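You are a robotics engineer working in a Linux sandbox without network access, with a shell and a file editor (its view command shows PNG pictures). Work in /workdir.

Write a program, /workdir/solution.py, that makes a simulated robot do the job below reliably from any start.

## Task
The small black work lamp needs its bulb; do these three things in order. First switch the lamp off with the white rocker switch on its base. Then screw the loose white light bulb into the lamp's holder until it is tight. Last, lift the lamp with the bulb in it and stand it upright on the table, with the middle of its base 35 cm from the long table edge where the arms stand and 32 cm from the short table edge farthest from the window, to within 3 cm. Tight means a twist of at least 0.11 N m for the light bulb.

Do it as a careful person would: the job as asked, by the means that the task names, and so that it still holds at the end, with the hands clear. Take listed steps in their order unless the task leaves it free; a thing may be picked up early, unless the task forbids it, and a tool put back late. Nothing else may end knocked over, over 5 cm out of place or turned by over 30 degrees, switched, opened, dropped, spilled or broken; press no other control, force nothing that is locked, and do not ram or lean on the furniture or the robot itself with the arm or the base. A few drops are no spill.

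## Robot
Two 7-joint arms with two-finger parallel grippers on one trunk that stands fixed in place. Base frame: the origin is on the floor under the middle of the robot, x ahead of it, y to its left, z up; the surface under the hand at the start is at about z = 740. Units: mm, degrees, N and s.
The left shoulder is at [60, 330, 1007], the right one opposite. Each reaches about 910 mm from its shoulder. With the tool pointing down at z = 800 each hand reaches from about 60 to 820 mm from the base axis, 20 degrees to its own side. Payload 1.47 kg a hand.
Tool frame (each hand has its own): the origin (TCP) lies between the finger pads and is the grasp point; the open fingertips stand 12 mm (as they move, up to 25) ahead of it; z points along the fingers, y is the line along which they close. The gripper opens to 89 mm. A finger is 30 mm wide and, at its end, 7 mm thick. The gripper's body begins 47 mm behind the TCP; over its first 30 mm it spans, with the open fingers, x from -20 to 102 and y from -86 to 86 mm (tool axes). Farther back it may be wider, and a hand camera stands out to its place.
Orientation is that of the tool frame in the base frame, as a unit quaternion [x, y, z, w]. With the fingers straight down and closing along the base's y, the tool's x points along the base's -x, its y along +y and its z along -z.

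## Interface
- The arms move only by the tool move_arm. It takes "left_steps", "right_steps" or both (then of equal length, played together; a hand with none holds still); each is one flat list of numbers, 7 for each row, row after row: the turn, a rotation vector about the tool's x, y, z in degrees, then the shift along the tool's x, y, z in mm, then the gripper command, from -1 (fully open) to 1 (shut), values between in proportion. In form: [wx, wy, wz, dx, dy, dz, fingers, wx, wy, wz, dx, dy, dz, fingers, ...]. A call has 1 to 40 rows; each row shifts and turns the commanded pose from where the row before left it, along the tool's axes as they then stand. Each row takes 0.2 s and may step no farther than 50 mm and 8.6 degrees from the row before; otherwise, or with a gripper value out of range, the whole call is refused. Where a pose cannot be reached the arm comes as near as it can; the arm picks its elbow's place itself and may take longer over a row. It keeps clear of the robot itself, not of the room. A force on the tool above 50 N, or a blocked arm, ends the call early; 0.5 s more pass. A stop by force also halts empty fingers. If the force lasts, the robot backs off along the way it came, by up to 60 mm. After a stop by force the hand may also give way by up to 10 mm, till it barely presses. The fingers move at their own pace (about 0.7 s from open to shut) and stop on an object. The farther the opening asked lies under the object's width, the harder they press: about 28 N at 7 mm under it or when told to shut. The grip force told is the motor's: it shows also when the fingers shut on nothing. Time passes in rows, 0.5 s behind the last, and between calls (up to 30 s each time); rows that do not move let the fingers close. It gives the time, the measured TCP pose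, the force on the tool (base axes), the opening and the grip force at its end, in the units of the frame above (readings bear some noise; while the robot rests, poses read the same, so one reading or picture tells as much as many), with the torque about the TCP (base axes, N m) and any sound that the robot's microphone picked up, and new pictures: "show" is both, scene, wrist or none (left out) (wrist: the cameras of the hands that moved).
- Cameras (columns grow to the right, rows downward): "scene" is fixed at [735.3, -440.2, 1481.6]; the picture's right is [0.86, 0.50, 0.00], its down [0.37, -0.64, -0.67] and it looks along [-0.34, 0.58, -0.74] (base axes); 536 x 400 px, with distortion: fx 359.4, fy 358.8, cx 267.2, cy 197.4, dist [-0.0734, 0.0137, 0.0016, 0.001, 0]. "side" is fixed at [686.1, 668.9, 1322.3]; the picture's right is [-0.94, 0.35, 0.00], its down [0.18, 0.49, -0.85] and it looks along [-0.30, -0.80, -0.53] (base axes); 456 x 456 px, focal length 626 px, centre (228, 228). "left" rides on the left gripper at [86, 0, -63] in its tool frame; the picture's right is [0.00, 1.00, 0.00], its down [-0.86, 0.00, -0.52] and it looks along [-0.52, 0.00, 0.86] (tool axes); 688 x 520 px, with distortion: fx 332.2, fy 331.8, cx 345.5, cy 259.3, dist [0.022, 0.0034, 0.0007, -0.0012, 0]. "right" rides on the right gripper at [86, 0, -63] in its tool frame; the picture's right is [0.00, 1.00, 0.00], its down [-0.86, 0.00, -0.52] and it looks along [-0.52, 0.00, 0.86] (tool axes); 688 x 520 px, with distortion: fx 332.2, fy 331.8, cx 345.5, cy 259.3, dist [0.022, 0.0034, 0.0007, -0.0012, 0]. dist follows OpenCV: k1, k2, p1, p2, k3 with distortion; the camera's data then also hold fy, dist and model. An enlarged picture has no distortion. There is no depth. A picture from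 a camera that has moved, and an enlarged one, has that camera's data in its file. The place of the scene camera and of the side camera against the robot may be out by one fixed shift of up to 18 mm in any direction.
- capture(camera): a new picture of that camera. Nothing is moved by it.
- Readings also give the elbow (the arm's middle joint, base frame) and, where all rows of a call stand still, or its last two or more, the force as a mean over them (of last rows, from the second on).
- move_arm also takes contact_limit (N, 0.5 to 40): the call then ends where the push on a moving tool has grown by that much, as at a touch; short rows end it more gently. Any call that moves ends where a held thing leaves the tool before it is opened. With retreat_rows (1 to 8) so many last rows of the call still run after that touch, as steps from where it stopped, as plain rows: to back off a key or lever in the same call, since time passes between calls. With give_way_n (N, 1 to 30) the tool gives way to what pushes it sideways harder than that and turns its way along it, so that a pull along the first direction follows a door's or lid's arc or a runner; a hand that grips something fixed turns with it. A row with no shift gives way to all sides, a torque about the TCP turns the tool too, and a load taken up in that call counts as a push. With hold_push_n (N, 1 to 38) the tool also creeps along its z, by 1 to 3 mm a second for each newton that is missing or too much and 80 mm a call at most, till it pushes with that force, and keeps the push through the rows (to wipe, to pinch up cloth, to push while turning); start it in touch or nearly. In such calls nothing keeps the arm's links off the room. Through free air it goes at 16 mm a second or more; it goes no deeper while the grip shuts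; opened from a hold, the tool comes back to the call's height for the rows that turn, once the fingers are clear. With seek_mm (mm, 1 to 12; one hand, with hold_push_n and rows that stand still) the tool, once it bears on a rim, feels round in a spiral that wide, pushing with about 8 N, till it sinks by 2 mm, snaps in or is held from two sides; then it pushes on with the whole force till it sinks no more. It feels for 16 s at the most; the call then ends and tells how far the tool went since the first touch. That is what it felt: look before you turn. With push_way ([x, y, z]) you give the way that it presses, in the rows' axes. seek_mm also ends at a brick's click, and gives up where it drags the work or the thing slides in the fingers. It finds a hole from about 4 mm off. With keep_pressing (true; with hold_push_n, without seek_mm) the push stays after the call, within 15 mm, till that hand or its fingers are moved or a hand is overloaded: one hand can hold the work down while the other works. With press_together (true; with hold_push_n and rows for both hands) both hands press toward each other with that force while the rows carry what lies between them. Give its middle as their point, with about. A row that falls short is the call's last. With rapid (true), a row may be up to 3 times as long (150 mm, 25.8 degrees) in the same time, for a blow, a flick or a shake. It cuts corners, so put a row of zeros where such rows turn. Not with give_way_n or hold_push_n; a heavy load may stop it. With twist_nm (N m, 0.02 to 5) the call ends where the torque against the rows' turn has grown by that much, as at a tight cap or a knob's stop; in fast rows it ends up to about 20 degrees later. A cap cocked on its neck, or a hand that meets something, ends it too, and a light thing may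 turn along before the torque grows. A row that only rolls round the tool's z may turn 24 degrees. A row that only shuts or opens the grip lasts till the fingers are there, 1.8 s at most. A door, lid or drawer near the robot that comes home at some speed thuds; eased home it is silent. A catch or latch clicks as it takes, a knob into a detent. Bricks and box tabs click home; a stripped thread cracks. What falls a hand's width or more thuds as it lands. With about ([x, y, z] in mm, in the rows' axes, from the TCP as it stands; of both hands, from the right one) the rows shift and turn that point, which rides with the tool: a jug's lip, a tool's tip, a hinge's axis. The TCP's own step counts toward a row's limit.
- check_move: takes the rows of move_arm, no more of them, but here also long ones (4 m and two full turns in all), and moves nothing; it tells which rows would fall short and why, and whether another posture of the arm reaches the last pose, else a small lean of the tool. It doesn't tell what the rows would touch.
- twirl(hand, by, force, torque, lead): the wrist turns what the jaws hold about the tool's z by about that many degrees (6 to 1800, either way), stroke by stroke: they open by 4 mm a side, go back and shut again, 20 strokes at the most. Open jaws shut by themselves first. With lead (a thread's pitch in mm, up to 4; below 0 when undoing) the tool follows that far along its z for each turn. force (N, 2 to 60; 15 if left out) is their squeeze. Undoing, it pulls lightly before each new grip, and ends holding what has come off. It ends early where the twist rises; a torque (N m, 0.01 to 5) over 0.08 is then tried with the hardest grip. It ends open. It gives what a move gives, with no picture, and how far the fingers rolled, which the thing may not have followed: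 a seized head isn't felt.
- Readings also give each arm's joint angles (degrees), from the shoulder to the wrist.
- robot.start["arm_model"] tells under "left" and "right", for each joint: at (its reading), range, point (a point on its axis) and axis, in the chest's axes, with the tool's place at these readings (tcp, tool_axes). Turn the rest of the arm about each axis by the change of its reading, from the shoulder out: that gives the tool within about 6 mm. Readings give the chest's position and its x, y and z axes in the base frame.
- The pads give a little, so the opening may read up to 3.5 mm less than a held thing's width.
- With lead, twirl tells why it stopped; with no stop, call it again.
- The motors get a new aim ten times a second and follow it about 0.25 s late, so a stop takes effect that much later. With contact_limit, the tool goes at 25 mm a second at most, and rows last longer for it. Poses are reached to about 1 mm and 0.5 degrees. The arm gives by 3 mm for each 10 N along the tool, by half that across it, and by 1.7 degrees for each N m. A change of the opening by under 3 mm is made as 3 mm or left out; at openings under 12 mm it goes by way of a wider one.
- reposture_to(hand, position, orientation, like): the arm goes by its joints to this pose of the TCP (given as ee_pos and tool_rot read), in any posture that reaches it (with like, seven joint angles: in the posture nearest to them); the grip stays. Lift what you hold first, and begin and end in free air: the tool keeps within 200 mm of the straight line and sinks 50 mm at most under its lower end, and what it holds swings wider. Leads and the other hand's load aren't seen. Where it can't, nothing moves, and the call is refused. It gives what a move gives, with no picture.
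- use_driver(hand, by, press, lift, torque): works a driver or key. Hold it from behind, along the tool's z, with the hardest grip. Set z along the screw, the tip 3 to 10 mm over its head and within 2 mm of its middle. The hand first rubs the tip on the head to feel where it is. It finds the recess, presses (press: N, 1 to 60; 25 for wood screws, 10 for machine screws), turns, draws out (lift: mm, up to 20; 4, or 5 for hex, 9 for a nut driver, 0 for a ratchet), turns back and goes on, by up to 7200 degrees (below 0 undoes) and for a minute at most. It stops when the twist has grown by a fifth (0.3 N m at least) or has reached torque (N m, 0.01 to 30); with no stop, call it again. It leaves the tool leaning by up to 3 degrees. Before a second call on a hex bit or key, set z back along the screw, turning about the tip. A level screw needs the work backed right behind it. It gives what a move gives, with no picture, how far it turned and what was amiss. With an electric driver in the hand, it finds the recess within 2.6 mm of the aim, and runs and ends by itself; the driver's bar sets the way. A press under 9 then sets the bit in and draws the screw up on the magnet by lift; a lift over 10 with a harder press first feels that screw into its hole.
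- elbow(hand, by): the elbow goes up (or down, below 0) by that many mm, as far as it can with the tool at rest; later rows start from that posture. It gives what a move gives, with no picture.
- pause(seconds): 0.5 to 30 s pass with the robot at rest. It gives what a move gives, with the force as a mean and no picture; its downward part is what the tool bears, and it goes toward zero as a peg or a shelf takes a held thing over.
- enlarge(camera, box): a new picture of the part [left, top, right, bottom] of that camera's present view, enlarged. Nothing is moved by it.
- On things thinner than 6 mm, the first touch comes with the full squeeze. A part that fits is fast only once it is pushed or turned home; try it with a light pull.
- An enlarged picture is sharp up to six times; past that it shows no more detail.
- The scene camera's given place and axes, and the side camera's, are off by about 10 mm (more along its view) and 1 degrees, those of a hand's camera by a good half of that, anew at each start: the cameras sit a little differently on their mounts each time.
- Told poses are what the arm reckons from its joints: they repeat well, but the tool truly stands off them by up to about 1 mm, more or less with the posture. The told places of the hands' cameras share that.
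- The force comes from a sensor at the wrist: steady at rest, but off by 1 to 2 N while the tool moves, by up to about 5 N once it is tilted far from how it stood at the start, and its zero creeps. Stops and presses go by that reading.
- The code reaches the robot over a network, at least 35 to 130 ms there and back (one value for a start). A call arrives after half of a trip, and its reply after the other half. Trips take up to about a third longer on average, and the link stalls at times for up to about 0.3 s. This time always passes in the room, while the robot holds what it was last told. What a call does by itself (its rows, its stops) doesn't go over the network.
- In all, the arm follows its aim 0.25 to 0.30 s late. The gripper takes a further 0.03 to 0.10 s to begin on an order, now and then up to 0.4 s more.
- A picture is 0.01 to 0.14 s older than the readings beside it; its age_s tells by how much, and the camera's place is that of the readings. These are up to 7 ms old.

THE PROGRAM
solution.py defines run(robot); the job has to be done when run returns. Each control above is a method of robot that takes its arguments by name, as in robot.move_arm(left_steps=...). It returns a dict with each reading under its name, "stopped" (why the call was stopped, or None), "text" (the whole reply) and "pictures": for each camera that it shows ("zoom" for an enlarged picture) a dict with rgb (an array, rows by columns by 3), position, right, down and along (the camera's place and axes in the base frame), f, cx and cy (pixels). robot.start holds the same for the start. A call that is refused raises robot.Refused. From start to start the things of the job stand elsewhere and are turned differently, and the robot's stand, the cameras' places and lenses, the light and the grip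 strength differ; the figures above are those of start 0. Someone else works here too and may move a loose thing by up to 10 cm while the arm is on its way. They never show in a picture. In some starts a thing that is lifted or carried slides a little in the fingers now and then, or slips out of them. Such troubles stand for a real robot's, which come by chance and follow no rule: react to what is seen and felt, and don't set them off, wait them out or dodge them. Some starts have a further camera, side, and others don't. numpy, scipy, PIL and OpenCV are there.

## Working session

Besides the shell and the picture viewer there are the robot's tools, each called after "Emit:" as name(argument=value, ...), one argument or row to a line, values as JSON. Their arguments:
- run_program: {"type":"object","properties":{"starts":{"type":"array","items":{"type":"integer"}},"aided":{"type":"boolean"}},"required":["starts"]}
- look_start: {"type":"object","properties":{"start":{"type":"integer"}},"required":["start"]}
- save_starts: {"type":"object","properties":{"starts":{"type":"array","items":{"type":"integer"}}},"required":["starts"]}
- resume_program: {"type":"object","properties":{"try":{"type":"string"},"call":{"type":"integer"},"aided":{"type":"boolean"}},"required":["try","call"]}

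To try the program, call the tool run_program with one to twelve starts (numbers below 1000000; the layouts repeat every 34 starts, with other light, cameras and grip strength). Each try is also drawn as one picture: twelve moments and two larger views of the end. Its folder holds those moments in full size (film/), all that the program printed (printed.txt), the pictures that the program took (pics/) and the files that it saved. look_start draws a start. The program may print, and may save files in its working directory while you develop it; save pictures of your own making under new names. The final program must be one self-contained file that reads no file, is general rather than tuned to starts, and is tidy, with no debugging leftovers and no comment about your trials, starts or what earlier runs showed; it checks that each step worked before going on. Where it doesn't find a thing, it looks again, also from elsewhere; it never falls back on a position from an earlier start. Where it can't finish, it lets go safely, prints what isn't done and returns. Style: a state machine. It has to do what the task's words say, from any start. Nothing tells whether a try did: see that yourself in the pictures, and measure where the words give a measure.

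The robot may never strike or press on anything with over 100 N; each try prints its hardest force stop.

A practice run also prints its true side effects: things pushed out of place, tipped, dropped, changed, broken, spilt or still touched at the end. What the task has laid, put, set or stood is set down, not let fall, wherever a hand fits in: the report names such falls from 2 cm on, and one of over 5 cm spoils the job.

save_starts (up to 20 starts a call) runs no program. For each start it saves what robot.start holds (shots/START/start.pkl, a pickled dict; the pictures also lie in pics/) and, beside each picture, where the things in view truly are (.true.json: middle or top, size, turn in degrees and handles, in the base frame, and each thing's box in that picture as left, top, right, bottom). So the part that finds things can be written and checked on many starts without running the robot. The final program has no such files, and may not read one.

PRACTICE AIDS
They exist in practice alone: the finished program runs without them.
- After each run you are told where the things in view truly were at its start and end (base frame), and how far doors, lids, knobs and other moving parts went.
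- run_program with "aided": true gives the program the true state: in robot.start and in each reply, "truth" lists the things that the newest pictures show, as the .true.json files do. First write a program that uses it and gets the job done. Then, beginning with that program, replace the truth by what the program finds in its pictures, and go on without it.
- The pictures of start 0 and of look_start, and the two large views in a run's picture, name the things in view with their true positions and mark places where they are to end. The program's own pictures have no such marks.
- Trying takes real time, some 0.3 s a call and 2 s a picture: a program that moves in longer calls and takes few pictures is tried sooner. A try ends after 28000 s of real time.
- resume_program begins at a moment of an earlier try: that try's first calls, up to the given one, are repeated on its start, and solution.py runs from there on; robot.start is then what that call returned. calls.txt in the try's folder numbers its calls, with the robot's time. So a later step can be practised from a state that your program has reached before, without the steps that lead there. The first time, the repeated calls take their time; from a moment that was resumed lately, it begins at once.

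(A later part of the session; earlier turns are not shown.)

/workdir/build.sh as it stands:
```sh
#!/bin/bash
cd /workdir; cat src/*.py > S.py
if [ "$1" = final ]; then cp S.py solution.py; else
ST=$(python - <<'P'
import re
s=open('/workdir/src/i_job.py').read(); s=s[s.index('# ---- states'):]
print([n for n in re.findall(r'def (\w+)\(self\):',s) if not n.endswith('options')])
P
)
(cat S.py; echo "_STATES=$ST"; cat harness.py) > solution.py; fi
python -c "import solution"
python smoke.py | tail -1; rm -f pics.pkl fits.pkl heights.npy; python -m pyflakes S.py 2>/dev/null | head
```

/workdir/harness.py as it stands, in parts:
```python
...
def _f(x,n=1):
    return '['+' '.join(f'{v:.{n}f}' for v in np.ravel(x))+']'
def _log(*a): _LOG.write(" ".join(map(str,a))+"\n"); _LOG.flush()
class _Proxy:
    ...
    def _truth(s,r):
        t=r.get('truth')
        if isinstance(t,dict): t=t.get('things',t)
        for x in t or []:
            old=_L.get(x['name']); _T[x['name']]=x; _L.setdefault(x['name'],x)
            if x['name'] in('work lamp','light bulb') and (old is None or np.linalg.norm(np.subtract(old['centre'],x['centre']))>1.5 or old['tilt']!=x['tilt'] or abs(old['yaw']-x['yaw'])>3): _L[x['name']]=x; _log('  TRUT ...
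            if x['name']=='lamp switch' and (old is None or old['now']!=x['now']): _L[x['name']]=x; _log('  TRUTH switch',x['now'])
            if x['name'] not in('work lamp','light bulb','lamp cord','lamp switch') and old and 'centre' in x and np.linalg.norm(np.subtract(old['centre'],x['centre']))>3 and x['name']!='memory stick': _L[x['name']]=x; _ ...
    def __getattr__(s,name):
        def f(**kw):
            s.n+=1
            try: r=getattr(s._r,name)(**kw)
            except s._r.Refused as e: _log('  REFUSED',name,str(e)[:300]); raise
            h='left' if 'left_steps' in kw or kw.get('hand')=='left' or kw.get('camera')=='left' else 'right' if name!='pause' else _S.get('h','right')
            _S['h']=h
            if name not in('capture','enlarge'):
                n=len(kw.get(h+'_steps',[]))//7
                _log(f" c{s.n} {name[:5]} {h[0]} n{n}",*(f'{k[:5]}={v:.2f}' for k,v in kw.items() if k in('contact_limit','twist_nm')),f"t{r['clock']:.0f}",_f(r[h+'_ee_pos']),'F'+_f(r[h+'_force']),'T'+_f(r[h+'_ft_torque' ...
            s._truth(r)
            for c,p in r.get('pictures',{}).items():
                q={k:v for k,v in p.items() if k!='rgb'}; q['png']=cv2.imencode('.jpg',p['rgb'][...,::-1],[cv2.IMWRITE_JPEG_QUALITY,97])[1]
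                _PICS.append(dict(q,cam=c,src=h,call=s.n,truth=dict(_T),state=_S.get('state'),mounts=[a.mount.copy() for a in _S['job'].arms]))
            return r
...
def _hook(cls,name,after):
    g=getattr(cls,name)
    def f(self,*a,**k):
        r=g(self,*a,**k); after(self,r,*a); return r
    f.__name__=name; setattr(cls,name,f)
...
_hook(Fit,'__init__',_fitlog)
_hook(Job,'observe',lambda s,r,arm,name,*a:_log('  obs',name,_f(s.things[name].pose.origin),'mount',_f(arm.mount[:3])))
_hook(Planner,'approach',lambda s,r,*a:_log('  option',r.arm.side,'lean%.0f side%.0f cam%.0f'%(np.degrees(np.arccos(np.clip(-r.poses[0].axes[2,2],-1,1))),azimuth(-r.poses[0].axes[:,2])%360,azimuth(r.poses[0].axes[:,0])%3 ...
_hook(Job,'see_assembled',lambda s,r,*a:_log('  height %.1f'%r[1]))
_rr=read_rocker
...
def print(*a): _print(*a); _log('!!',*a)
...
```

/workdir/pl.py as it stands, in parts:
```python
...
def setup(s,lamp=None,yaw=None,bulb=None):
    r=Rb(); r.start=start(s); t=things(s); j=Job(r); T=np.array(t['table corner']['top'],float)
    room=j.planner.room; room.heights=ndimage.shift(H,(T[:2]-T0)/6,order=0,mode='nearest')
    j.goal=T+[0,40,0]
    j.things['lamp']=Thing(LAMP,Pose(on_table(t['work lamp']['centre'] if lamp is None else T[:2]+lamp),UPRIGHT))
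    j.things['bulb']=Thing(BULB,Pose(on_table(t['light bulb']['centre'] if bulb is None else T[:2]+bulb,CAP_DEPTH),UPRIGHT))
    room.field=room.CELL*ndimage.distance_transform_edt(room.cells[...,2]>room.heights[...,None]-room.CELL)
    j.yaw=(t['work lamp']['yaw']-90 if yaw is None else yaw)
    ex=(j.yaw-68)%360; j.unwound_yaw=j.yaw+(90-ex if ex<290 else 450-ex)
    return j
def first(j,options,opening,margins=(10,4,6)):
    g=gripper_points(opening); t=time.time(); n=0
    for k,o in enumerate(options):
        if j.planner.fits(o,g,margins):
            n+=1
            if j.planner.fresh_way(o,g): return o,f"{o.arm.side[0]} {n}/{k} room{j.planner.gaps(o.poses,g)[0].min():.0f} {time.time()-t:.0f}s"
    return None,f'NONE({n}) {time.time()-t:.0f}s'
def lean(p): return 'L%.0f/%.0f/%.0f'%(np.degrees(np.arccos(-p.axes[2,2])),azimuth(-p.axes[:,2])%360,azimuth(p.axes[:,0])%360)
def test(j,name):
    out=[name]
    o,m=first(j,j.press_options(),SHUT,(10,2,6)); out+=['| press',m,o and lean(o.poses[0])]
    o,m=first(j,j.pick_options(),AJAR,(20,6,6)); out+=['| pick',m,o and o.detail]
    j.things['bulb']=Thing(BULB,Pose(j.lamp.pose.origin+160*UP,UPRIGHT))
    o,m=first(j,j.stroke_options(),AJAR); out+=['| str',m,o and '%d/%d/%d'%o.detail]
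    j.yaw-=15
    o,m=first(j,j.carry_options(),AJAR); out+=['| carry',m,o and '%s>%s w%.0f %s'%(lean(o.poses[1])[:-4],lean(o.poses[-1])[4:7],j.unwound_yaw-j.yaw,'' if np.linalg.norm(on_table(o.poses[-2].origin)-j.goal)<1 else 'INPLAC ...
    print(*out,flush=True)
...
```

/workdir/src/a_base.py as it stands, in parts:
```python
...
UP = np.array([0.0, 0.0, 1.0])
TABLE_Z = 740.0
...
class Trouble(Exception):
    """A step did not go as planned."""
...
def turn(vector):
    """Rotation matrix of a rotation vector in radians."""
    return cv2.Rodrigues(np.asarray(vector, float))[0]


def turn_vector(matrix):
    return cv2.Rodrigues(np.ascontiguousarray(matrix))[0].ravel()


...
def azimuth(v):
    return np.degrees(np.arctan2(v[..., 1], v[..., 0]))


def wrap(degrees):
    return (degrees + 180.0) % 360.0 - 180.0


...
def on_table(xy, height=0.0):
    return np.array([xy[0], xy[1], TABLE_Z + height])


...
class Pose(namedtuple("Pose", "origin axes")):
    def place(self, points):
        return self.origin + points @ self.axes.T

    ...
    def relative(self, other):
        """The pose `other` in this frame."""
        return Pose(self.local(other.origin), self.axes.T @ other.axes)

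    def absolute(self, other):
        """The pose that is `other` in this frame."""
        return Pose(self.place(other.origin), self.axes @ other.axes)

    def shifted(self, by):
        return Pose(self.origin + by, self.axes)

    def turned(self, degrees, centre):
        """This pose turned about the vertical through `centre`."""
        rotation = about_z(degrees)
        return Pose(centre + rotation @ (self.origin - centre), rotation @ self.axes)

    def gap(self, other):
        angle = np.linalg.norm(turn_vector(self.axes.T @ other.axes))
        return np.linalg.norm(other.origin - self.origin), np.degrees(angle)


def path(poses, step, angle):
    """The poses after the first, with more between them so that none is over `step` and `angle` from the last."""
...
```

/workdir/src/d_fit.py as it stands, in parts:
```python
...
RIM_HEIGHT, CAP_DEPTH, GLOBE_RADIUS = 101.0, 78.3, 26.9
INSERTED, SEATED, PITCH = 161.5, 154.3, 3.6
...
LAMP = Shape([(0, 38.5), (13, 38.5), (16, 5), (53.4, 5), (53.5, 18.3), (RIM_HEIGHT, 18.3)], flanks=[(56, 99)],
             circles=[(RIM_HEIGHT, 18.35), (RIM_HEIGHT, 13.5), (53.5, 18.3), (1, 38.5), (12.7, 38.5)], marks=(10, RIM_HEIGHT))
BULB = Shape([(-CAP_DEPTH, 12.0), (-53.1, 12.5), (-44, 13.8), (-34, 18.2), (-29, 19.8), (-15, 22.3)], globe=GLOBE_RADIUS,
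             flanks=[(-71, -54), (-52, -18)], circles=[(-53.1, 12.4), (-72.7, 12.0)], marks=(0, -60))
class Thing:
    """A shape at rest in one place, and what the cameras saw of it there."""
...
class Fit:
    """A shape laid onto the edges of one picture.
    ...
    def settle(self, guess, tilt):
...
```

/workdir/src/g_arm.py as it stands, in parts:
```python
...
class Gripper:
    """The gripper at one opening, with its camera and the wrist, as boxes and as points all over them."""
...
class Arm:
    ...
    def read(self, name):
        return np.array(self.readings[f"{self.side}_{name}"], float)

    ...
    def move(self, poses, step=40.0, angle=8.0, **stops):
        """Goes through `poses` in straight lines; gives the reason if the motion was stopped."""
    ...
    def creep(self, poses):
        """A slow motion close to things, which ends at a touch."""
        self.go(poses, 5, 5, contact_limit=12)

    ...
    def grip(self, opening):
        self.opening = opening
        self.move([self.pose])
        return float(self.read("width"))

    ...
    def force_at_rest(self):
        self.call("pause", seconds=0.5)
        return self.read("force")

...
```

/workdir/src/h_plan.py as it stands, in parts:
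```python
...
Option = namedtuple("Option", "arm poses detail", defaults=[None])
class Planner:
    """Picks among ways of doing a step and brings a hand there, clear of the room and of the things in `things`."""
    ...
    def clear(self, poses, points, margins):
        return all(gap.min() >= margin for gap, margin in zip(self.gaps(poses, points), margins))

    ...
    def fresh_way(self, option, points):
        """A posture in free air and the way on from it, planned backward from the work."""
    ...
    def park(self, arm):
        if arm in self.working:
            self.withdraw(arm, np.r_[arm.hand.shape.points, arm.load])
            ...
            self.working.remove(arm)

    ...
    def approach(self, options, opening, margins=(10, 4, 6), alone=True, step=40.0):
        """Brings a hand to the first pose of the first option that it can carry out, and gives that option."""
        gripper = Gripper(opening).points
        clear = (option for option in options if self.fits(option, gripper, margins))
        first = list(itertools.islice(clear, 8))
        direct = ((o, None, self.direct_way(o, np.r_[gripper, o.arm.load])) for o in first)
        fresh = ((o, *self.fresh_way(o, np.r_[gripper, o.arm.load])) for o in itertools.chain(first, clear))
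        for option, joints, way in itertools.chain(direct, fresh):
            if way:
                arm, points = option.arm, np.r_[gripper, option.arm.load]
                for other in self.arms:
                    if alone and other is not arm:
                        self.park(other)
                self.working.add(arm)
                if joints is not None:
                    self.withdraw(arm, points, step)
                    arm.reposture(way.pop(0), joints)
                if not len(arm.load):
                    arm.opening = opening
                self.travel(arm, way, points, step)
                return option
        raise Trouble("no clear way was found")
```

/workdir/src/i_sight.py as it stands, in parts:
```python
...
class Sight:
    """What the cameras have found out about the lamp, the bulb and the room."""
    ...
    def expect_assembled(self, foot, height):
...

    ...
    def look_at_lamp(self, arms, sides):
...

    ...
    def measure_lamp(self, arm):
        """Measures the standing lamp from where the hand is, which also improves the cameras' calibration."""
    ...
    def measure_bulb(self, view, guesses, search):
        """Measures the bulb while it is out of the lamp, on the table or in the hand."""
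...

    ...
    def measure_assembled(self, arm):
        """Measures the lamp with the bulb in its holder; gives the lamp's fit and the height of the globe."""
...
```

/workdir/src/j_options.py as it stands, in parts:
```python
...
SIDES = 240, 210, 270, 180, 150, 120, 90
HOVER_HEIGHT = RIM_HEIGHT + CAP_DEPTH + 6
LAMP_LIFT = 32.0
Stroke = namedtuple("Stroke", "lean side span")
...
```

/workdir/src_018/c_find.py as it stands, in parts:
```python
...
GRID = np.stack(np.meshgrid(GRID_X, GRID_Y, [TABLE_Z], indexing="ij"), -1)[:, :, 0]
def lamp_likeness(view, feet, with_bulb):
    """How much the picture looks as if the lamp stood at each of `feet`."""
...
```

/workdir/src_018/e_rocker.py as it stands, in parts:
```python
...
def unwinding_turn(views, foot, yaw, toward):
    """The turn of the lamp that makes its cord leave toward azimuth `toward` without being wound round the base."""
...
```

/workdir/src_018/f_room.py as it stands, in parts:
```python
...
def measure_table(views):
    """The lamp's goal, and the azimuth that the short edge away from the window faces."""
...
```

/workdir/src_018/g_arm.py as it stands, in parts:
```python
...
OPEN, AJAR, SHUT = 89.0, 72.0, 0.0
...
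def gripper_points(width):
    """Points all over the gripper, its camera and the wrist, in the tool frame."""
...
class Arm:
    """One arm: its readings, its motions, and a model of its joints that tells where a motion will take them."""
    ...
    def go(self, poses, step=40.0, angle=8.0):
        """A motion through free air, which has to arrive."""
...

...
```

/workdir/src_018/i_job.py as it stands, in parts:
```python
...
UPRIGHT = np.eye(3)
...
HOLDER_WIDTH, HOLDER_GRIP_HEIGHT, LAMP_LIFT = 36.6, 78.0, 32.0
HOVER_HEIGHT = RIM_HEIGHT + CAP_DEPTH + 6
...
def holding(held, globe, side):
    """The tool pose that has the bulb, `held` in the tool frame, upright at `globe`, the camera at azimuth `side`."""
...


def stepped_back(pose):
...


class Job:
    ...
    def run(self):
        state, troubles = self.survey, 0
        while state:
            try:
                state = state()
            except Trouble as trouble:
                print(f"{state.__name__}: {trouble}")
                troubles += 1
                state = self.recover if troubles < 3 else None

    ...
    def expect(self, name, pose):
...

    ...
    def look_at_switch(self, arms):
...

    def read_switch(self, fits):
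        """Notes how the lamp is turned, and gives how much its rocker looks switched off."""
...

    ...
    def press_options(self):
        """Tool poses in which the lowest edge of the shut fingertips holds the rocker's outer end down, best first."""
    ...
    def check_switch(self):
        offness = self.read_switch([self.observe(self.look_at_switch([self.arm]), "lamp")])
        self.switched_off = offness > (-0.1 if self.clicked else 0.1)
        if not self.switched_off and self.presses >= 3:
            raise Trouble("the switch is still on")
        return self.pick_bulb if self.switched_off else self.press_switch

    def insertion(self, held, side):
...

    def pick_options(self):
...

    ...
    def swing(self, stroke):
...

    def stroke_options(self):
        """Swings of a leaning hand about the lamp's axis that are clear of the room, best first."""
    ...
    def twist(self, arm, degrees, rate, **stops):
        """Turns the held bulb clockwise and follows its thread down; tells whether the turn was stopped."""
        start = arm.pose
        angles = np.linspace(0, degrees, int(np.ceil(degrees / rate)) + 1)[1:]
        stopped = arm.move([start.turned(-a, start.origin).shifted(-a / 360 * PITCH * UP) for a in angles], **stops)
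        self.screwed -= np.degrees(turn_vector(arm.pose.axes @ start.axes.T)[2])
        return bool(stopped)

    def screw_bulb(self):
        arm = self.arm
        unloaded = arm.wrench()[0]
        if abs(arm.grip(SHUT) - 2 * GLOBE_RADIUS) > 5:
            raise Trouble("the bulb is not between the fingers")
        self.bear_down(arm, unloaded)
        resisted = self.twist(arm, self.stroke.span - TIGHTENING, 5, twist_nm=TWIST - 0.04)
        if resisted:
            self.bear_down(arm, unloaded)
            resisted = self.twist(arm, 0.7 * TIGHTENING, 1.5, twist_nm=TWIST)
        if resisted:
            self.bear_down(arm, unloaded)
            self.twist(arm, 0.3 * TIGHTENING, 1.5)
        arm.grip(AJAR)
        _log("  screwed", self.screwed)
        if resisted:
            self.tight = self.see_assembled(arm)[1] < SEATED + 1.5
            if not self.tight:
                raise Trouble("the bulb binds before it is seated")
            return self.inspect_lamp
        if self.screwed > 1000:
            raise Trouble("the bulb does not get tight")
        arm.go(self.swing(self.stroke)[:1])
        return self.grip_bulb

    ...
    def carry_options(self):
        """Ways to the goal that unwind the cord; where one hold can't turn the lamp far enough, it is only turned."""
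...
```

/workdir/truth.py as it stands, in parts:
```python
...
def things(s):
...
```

```bash
cd /workdir && sed -i 's/^LAMP_LIFT = 32.0/LAMP_LIFT = 43.0/' src/j_options.py && cat > src/k_job.py <<'P'


# ---------------------------------------------------------------- the job

PRESS_FORCES = 14, 25, 38
PUSH, TWIST, TIGHTENING = 9.0, 0.15, 20.0
PATIENCE = 10


class Job:
    """Each state is a method that does one step, checks it, and gives the next state. Trouble leads to `recover`."""

    def __init__(self, robot):
        readings = dict(robot.start)
        self.arms = [Arm(robot, readings, side) for side in ("left", "right")]
        self.planner = Planner(self.arms)
        self.sight = Sight(self.arms, self.planner)
        self.switched_off = self.inserted = self.tight = self.placed = self.clicked = False
        self.arm = self.held_bulb = self.held_lamp = None
        self.goal = self.socket_side = self.unwound_yaw = self.picked_at = self.stroke = self.way = None
        self.screwed = 0.0
        self.count = Counter()

    def run(self):
        state = self.survey
        while state and self.count["troubles"] < PATIENCE + 4:
            try:
                state = state()
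            except Trouble as trouble:
                print(f"{state.__name__}: {trouble}")
                self.count["troubles"] += 1
                state = self.recover
        steps = {"switching the lamp off": self.switched_off, "screwing the bulb in": self.tight,
                 "standing the lamp at its place": self.placed}
        undone = [step for step, done in steps.items() if not done]
        print(f"Not done: {', '.join(undone)}." if undone else "The job is done.")

    # ---- helpers

    @property
    def foot(self):
        return self.sight.lamp.pose.origin

    @property
    def free_arms(self):
        return [arm for arm in self.arms if not len(arm.load)]

    def near_arms(self, point):
        return sorted(self.arms, key=lambda arm: np.linalg.norm(arm.shoulder - point) - 200 * (arm is self.arm))

    def approach(self, options, opening, **how):
        option = self.planner.approach(options, opening, **how)
        self.arm = option.arm
        return option

    def take_hold(self, width, what):
        if abs(self.arm.grip(SHUT) - width) > 4.5:
            raise Trouble(f"the {what} is not between the fingers")

    def note_held_bulb(self, pose):
        """Notes where the bulb is while the hand has it; None when the hand has it no more."""
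        self.held_bulb = pose and self.arm.pose.relative(pose)
        self.arm.load = self.held_bulb.place(BULB.hull) if pose else np.zeros((0, 3))

    def measure_held_bulb(self, view, search):
        tool = self.arm.pose
        origin, axes = tool.absolute(self.held_bulb)
        pivots = np.radians(np.arange(-search, search + 1, 6))
        pose = self.sight.measure_bulb(view, [Pose(origin, turn(a * tool.axes[:, 1]) @ axes) for a in pivots], search)
        self.note_held_bulb(pose)
        return pose

    def bear_down(self, unloaded):
        """Presses the lamp straight onto the table, so that it neither turns along nor tilts."""
        push = PUSH + np.clip((self.screwed - 780) / 20, 0, 12)
        for _ in range(5):
            excess = self.arm.read("force") - unloaded - push * UP
            if np.linalg.norm(excess) < 2.2:
                return
            self.arm.move([self.arm.pose.shifted(np.clip(excess * [0.25, 0.25, 0.5], -3, 3))], 1.5)

    def twist(self, degrees, rate, **stops):
        """Turns the held bulb clockwise and follows its thread down; tells whether the turn was stopped."""
        start = self.arm.pose
        angles = np.linspace(0, degrees, int(np.ceil(degrees / rate)) + 1)[1:]
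        stopped = self.arm.move([start.turned(-a, start.origin).shifted(-a / 360 * PITCH * UP) for a in angles], **stops)
        self.screwed -= np.degrees(turn_vector(self.arm.pose.axes @ start.axes.T)[2])
        return bool(stopped)

    def next_step(self):
        if not self.switched_off:
            return self.press_switch
        if not self.inserted:
            return self.insert_bulb if self.held_bulb else self.pick_bulb
        return self.inspect_lamp if self.tight else self.reach_bulb

    # ---- states: finding the things

    def survey(self):
        sight = self.sight
        sight.survey(self.free_arms)
        (bare, likeness), (crowned, crown) = (best_place([lamp_likeness(view, GRID, with_bulb) for view in sight.surveyed])
                                              for with_bulb in (False, True))
        if max(likeness, crown) < 0.3:
            raise Trouble("the lamp was not found")
        self.inserted = crown > 0.5 and not self.held_bulb
        sight.things.clear()
        if self.inserted:
            sight.expect_assembled(crowned, (INSERTED + SEATED) / 2)
        else:
            sight.expect("lamp", Pose(bare, UPRIGHT))
            self.tight, self.screwed = False, 0.0
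        return self.study_lamp

    def study_lamp(self):
        sight = self.sight
        fits = [sight.measure_lamp(sight.look_at_lamp([arm], side + np.array([0, 15, -15, 30, -30])))
                for arm in self.free_arms[::-1] for side in (185, 255)]
        if sight.read_switch(fits) < -0.15 * len(fits):
            self.switched_off = False
        if self.goal is None:
            self.goal, self.socket_side = measure_table(sight.views)
        self.unwound_yaw = sight.yaw + unwinding_turn(sight.views[-len(fits):], self.foot, sight.yaw, self.socket_side)
        return self.next_step() if self.inserted or self.held_bulb else self.find_bulb

    def find_bulb(self):
        self.sight.find_bulb()
        return self.next_step()

    # ---- states: the switch

    def press_switch(self):
        planned = self.foot
        options = press_options(self.planner, self.free_arms, planned, self.sight.yaw)
        arm, (ready, pressed), _ = self.planner.approach(options, SHUT, margins=(10, 2, 6))
        self.sight.measure_lamp(arm)
        if np.linalg.norm(self.foot - planned) > 4:
            raise Trouble("the lamp has moved")
        above = pressed.shifted(self.foot - planned + 9 * UP)
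        arm.creep([above])
        arm.settle(above)
        arm.move([arm.pose.shifted(-22 * UP)], 2, contact_limit=PRESS_FORCES[min(self.count["presses"], 2)])
        self.count["presses"] += 1
        self.clicked = "click" in arm.heard
        arm.go([above, ready], 15)
        self.sight.expect("lamp", self.sight.lamp.pose)
        return self.check_switch

    def check_switch(self):
        sight = self.sight
        offness = sight.read_switch([sight.measure_lamp(sight.look_at_switch(self.planner.working))])
        self.switched_off = offness > (-0.1 if self.clicked else 0.1)
        if not self.switched_off and self.count["presses"] >= len(PRESS_FORCES):
            raise Trouble("the switch is still on")
        return self.next_step()

    # ---- states: the bulb

    def pick_bulb(self):
        planned = self.sight.bulb.pose
        options = pick_options(self.near_arms(planned.origin), planned, self.foot)
        arm, (_, grasp, lifted, *_), _ = self.approach(options, AJAR, margins=(15, 5, 3))
        bulb = self.sight.measure_bulb(arm.view(self.sight.bulb.hull), [planned], 8)
        grasp = grasp.shifted(bulb.origin - planned.origin)
        arm.creep([grasp.shifted(-45 * grasp.axes[:, 2]), grasp])
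        arm.settle(grasp)
        self.take_hold(2 * GLOBE_RADIUS, "bulb")
        del self.sight.things["bulb"]
        self.picked_at = on_table(bulb.origin)
        self.note_held_bulb(bulb)
        arm.go([lifted], 20)
        return self.insert_bulb

    def insert_bulb(self):
        arm, sight = self.arm, self.sight
        self.measure_held_bulb(arm.view(arm.pose.place(arm.load)), 18)
        wanted = azimuth(arm.pose.axes[:, 0]) - 35 * (self.count["insertions"] % 3)
        options = [Option(arm, insertion(self.held_bulb, self.foot, side), side)
                   for side in sorted(SIDES, key=lambda side: abs(wrap(side - wanted)))]
        side = self.approach(options, 2 * GLOBE_RADIUS, step=25).detail
        self.measure_held_bulb(arm.view(arm.pose.place(arm.load)), 18)
        mouth = self.foot + RIM_HEIGHT * UP
        for _ in range(4):
            arm.creep([holding(self.held_bulb, on_table(mouth, HOVER_HEIGHT), side)])
            view = arm.view(np.r_[sight.lamp.hull, arm.pose.place(arm.load)])
            bulb = self.measure_held_bulb(view, 6)
            lamp = Fit(view, LAMP, [sight.lamp.pose], 10, screens=[Thing(BULB, bulb)])
            if lamp.support < 0.55:
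                raise Trouble("the holder is not where it was expected")
            mouth = lamp.pose.place(RIM_HEIGHT * UP)
            miss = (mouth - bulb.place(-CAP_DEPTH * UP)) * [1, 1, 0]
            if np.linalg.norm(miss) < 1.5 and bulb.axes[2, 2] > np.cos(np.radians(1.5)):
                break
        self.count["insertions"] += 1
        aim = arm.pose.shifted(miss)
        arm.move([aim.shifted(-2 * UP), aim.shifted(-32 * UP)], 2, contact_limit=6)
        height = arm.pose.place(self.held_bulb.origin)[2] - TABLE_Z
        if height > INSERTED + 4:
            raise Trouble("the cap did not go into the holder")
        arm.grip(AJAR)
        self.note_held_bulb(None)
        sight.expect_assembled(self.foot, INSERTED)
        sight.measure_assembled(arm)
        self.inserted = True
        return self.reach_bulb

    def reach_bulb(self):
        globe = self.sight.bulb.pose.origin
        self.stroke = self.approach(stroke_options(self.planner, self.near_arms(globe), globe), AJAR).detail
        return self.grip_bulb

    def grip_bulb(self):
        self.sight.measure_assembled(self.arm)
        self.arm.settle(swing(self.stroke, self.sight.bulb.pose.origin)[0])
        return self.screw_bulb

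    def screw_bulb(self):
        arm = self.arm
        unloaded = arm.force_at_rest()
        self.take_hold(2 * GLOBE_RADIUS, "bulb")
        self.bear_down(unloaded)
        resisted = self.twist(self.stroke.span - TIGHTENING, 5, twist_nm=TWIST - 0.04)
        if resisted:
            self.bear_down(unloaded)
            resisted = self.twist(0.7 * TIGHTENING, 1.5, twist_nm=TWIST)
        if resisted:
            self.bear_down(unloaded)
            self.twist(0.3 * TIGHTENING, 1.5)
        arm.grip(AJAR)
        if resisted:
            self.tight = self.sight.measure_assembled(arm)[1] < SEATED + (3.0 if self.screwed > 650 else 1.5)
            if not self.tight:
                raise Trouble("the bulb binds before it is seated")
            return self.inspect_lamp
        if self.screwed > 1100:
            raise Trouble("the bulb does not get tight")
        arm.go(swing(self.stroke, self.sight.bulb.pose.origin)[:1])
        return self.grip_bulb

    # ---- states: the lamp

    def inspect_lamp(self):
        lamp, _ = self.sight.measure_assembled(self.sight.look_at_switch(self.near_arms(self.foot)))
        if self.sight.read_switch([lamp]) < -0.15:
            return self.study_lamp
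        upright = lamp.pose.axes[2, 2] > np.cos(np.radians(2.5))
        self.placed = self.count["carries"] > 0 and upright and np.linalg.norm(self.foot - self.goal) < 12
        return self.finish if self.placed or self.count["carries"] >= 8 else self.lift_lamp

    def lift_lamp(self):
        planned, winding = self.foot, self.unwound_yaw - self.sight.yaw
        options = carry_options(self.near_arms((planned + self.goal) / 2), planned, self.goal, winding)
        arm, (_, take, lifted, *self.way, _, _), _ = self.approach(options, AJAR)
        self.sight.measure_assembled(arm)
        take, lifted = take.shifted(self.foot - planned), lifted.shifted(self.foot - planned)
        arm.creep([take])
        arm.settle(take)
        self.take_hold(HOLDER_WIDTH, "holder")
        self.held_lamp = arm.pose.relative(self.sight.lamp.pose)
        arm.go([lifted], 8)
        return self.carry_lamp

    def carry_lamp(self):
        arm = self.arm
        start = arm.pose
        guess = start.absolute(self.held_lamp)
        lamp = Fit(arm.view(guess.place(LAMP.hull)), LAMP, [guess], 12, tilt=3.0)
        if lamp.support < 0.5 or lamp.pose.gap(guess)[0] > 10:
            raise Trouble("the lamp slid in the fingers")
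        self.count["carries"] += 1
        steps = path([start, *self.way], 5, 3)
        if arm.move(steps, 5.5, 3.3, contact_limit=3.5):
            reached = np.argmin([sum(arm.pose.gap(step)) for step in steps])
            arm.go([steps[max(reached - 4, 0)]], 5, 3)
            self.count["tugs"] += 1
            if self.count["tugs"] % 2 == 0:
                self.unwound_yaw -= 360 * np.sign(self.unwound_yaw - self.sight.yaw)
            raise Trouble("the lamp was held back on its way")
        return self.set_lamp_down

    def set_lamp_down(self):
        arm, held, self.held_lamp = self.arm, self.held_lamp, None
        arm.move([Pose(on_table(arm.pose.origin, HOLDER_GRIP_HEIGHT - 8), arm.pose.axes)], 2, contact_limit=10)
        arm.grip(AJAR)
        self.sight.yaw += azimuth(-arm.pose.axes[:, 2]) % 360 - azimuth(-held.axes[2]) % 360
        self.sight.expect_assembled(on_table(arm.pose.origin), SEATED)
        arm.creep([stepped_back(arm.pose)])
        return self.inspect_lamp

    # ---- states: after trouble, and at the end

    def recover(self):
        if self.held_lamp:
            return self.set_lamp_down
        if self.held_bulb and abs(self.arm.grip(SHUT) - 2 * GLOBE_RADIUS) > 6:
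            self.note_held_bulb(None)
        for arm in self.arms:
            if arm in self.free_arms and 20 < arm.read("width") < AJAR - 5:
                arm.grip(AJAR)
            self.planner.park(arm)
        if self.count["troubles"] < PATIENCE:
            return self.survey
        return self.put_bulb_back if self.held_bulb else None

    def put_bulb_back(self):
        options = [Option(self.arm, [holding(self.held_bulb, self.picked_at + (CAP_DEPTH + up) * UP, side) for up in (40, -5)])
                   for side in SIDES]
        arm, (_, down), _ = self.approach(options, 2 * GLOBE_RADIUS, step=25)
        arm.move([down], 2, contact_limit=4)
        arm.grip(AJAR)
        self.note_held_bulb(None)
        return self.finish

    def finish(self):
        for arm in self.arms:
            self.planner.park(arm)


def run(robot):
    Job(robot).run()
P
python - <<'P'
s=open('/workdir/harness.py').read()
s=s.replace(" and x['name']!='memory stick'"," and x['name'] not in('memory stick','memory module')")
s=s.replace("""_hook(Job,'observe',lambda s,r,arm,name,*a:_log('  obs',name,_f(s.things[name].pose.origin),'mount',_f(arm.mount[:3])))""","""_hook(Sight,'measure_lamp',lambda s,r,arm:_log('  obs lamp',_f(s.lamp.pose.origin),'mount',_f(arm.mount[:3])))
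_hook(Job,'screw_bulb',lambda s,r:_log('  screwed %.0f'%s.screwed))
_hook(Job,'study_lamp',lambda s,r:_log('  goal',_f(s.goal),'unwind %.0f'%(s.unwound_yaw-s.sight.yaw)))
_bp=best_place
def best_place(m):
    r=_bp(m); _log('  place',_f(r[0]),'%.2f'%r[1]); return r""")
s=s.replace("gripper_points(r.arm.opening)","Gripper(r.arm.opening).points").replace("_hook(Job,'see_assembled'","_hook(Sight,'measure_assembled'")
s=s.replace("mounts=[a.mount.copy() for a in _S['job'].arms]","mounts=[a.mount.copy() for a in _S['job'].arms],hand=(r.get(h+'_ee_pos'),r.get(h+'_tool_rot'),r.get(h+'_width'))")
open('/workdir/harness.py','w').write(s)
s=open('/workdir/build.sh').read()
s=s.replace("i_job.py","k_job.py").replace("if not n.endswith('options')","if n!='next_step'")
open('/workdir/build.sh','w').write(s)
s=open('/workdir/pl.py').read()
s=s.replace("j.things[","j.planner.things[").replace("gripper_points(opening)","Gripper(opening).points").replace("if j.planner.fresh_way(o,g):","if j.planner.fresh_way(o,g)[1]:")
s=s.replace("j.press_options()","press_options(j.planner,j.arms,j.foot,j.yaw)").replace("j.pick_options(),AJAR,(20,6,6)); out+=['| pick',m,o and o.detail]","pick_options(j.near_arms(j.sight.bulb.pose.origin),j.sight.bulb.pose,j.foot),AJAR,(15,5,3)); out+=['| pick',m,o and lean(o.poses[0])]")
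s=s.replace("j.lamp.pose.origin","j.foot").replace("j.stroke_options()","stroke_options(j.planner,j.near_arms(j.foot),j.foot+160*UP)").replace("j.carry_options()","carry_options(j.near_arms(j.foot),j.foot,j.goal,j.unwound_yaw-j.yaw)")
s=s.replace("'INPLACE'","'SHORT%.0f'%np.linalg.norm(on_table(o.poses[-2].origin)-j.goal)")
open('/workdir/pl.py','w').write(s)
P
./build.sh; (python pl.py "range(0,34,2)" > /tmp/a.txt & python pl.py "range(1,34,2)" > /tmp/b.txt; wait; cat /tmp/a.txt /tmp/b.txt | sort -n)
```

```text
Not done: switching the lamp off, screwing the bulb in, standing the lamp at its place.
 0 | press l 3/2 room25 0s L20/300/2 | pick r 1/0 room73 0s L20/240/240 | str l 3/2 room63 0s 20/300/140 | carry l 23/144 room22 2s L55/169>231 w151 SHORT30
 1 | press l 1/0 room99 0s L20/190/323 | pick r 1/0 room100 0s L20/240/240 | str l 1/0 room70 0s 20/290/140 | carry l 1/0 room83 0s L55/180>180 w16 
 2 | press l 1/0 room32 0s L20/100/38 | pick r 1/0 room69 0s L20/240/240 | str l 18/17 room63 1s 20/260/110 | carry r 12/109 room46 1s L55/173>257 w152 SHORT9
 3 | press l 1/0 room120 0s L20/170/217 | pick r 1/0 room114 0s L20/240/240 | str l 1/0 room91 0s 20/290/140 | carry l 1/0 room71 0s L55/181>179 w-27 
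 4 | press l 1/0 room91 0s L20/170/37 | pick r 2/1 room103 0s L20/240/240 | str l 90/89 room93 6s 20/270/60 | carry l 1/0 room72 0s L55/180>180 w-22 
 5 | press l 1/0 room75 0s L20/160/113 | pick l 1/0 room113 0s L20/240/240 | str l 3/2 room97 0s 20/300/140 | carry r 2/1 room81 0s L55/170>190 w44 
 6 | press l 1/0 room101 0s L20/190/57 | pick r 1/0 room118 0s L20/240/240 | str l 1/0 room97 0s 20/290/140 | carry l 1/0 room88 0s L55/193>167 w-51 
 7 | press l 1/0 room79 0s L20/160/207 | pick r 1/0 room39 0s L20/240/240 | str l 22/21 room47 2s 20/230/80 | carry l 1/0 room55 0s L55/180>180 w-14 
 8 | press l 1/0 room92 0s L20/240/302 | pick r 1/0 room66 0s L20/240/240 | str l 1/0 room58 0s 20/290/140 | carry l 5/4 room58 0s L55/250>130 w-144 
 9 | press l 1/0 room45 0s L20/240/107 | pick r 1/0 room47 0s L20/240/240 | str l 12/11 room42 1s 20/250/110 | carry l 1/0 room65 0s L55/216>144 w-97 
10 | press l 1/0 room115 0s L20/160/27 | pick r 1/0 room79 0s L20/240/240 | str l 53/52 room89 3s 20/230/80 | carry l 1/0 room91 0s L55/180>180 w-20 
11 | press r 2/1 room45 0s L20/270/137 | pick l 1/0 room97 0s L20/240/240 | str l 1/0 room62 0s 20/290/140 | carry l 45/56 room88 4s L55/252>148 w-151 
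12 | press r 2/1 room126 0s L20/130/177 | pick r 1/0 room62 0s L20/240/240 | str l 16/15 room57 1s 20/260/110 | carry l 1/0 room100 0s L55/180>180 w-8 
13 | press r 2/1 room23 0s L40/240/138 | pick r 1/0 room36 0s L20/240/240 | str r 36/35 room47 3s 20/190/60 | carry l 38/61 room33 3s L55/219>101 w-168 
14 | press l 1/0 room63 0s L20/160/293 | pick l 1/0 room70 0s L20/240/240 | str l 81/80 room57 5s 20/270/60 | carry r 2/1 room58 0s L55/157>203 w71 
15 | press l 1/0 room173 0s L50/170/260 | pick r 1/0 room115 0s L20/240/240 | str r 15/14 room108 1s 20/200/140 | carry r 1/0 room127 0s L55/210>150 w-86 
16 | press r 2/1 room51 0s L20/270/137 | pick r 1/0 room96 0s L20/240/240 | str l 16/15 room85 1s 20/270/110 | carry l 37/48 room103 3s L55/243>137 w-154 
17 | press l 1/0 room59 0s L20/170/123 | pick r 1/0 room118 0s L20/240/240 | str l 3/2 room90 0s 20/300/140 | carry l 1/0 room65 0s L55/158>202 w69 
18 | press l 5/4 room26 0s L20/90/28 | pick l 1/0 room72 0s L20/240/240 | str l 3/2 room49 0s 20/300/140 | carry l 19/152 room38 2s L55/183>247 w161 SHORT37
19 | press r 2/1 room49 0s L30/260/143 | pick l 2/1 room80 0s L20/240/240 | str l 1/0 room53 0s 20/290/140 | carry r 46/61 room33 4s L55/216>104 w-160 
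20 | press l 1/0 room96 0s L20/180/313 | pick r 1/0 room113 0s L20/240/240 | str l 3/2 room73 0s 20/300/140 | carry l 1/0 room101 0s L55/166>193 w52 
21 | press r 2/1 room36 0s L20/290/157 | pick r 1/0 room110 0s L20/240/240 | str l 20/19 room101 2s 20/260/110 | carry l 27/44 room59 3s L55/240>120 w-172 
22 | press l 1/0 room73 0s L20/170/303 | pick r 1/0 room59 0s L20/240/240 | str l 40/39 room59 3s 20/240/80 | carry l 1/0 room68 0s L55/162>198 w62 
23 | press r 2/1 room31 0s L40/240/138 | pick r 1/0 room51 0s L20/240/240 | str r 34/33 room47 2s 20/200/80 | carry l 58/89 room59 4s L55/223>137 w-156 SHORT11
24 | press r 2/1 room93 0s L20/190/143 | pick r 1/0 room112 0s L20/240/240 | str l 1/0 room85 0s 20/290/140 | carry l 1/0 room70 0s L55/180>180 w14 
25 | press r 2/1 room74 0s L20/180/133 | pick r 1/0 room84 0s L20/240/240 | str l 14/13 room70 1s 20/270/110 | carry l 1/0 room82 0s L55/164>196 w58 
26 | press r 2/1 room40 0s L20/200/262 | pick r 1/0 room23 0s L20/240/240 | str r 5/4 room42 0s 20/190/60 | carry l 2/1 room41 0s L55/222>138 w-109 
27 | press l 1/0 room28 0s L40/200/122 | pick r 1/0 room72 0s L20/240/240 | str l 3/2 room63 0s 20/300/140 | carry l 1/12 room16 0s L55/174>226 w76 
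28 | press r 2/1 room45 0s L40/270/180 | pick r 1/0 room18 0s L20/240/240 | str r 7/6 room43 1s 20/190/80 | carry r 1/0 room64 0s L55/180>180 w-26 
29 | press l 3/2 room53 0s L50/230/300 | pick r 2/1 room28 0s L20/240/240 | str r 12/11 room48 1s 20/190/60 | carry r 1/0 room74 0s L55/180>180 w-16 
30 | press r 2/1 room36 0s L50/190/100 | pick r 1/0 room67 0s L20/240/240 | str l 3/2 room59 0s 20/300/140 | carry l 1/4 room13 0s L55/166>214 w73 
31 | press l 15/14 room27 1s L20/90/28 | pick l 2/1 room43 0s L20/240/240 | str l 30/29 room41 2s 20/250/80 | carry r 4/109 room29 1s L55/170>260 w164 SHORT14
32 | press l 1/0 room92 0s L20/90/137 | pick r 1/0 room22 0s L20/240/240 | str r 11/10 room52 1s 20/200/80 | carry r 1/0 room73 0s L55/172>188 w40 
33 | press l 1/0 room111 0s L20/240/302 | pick r 1/0 room104 0s L20/240/240 | str l 1/0 room82 0s 20/290/140 | carry l 41/48 room92 3s L55/235>145 w-141 
```

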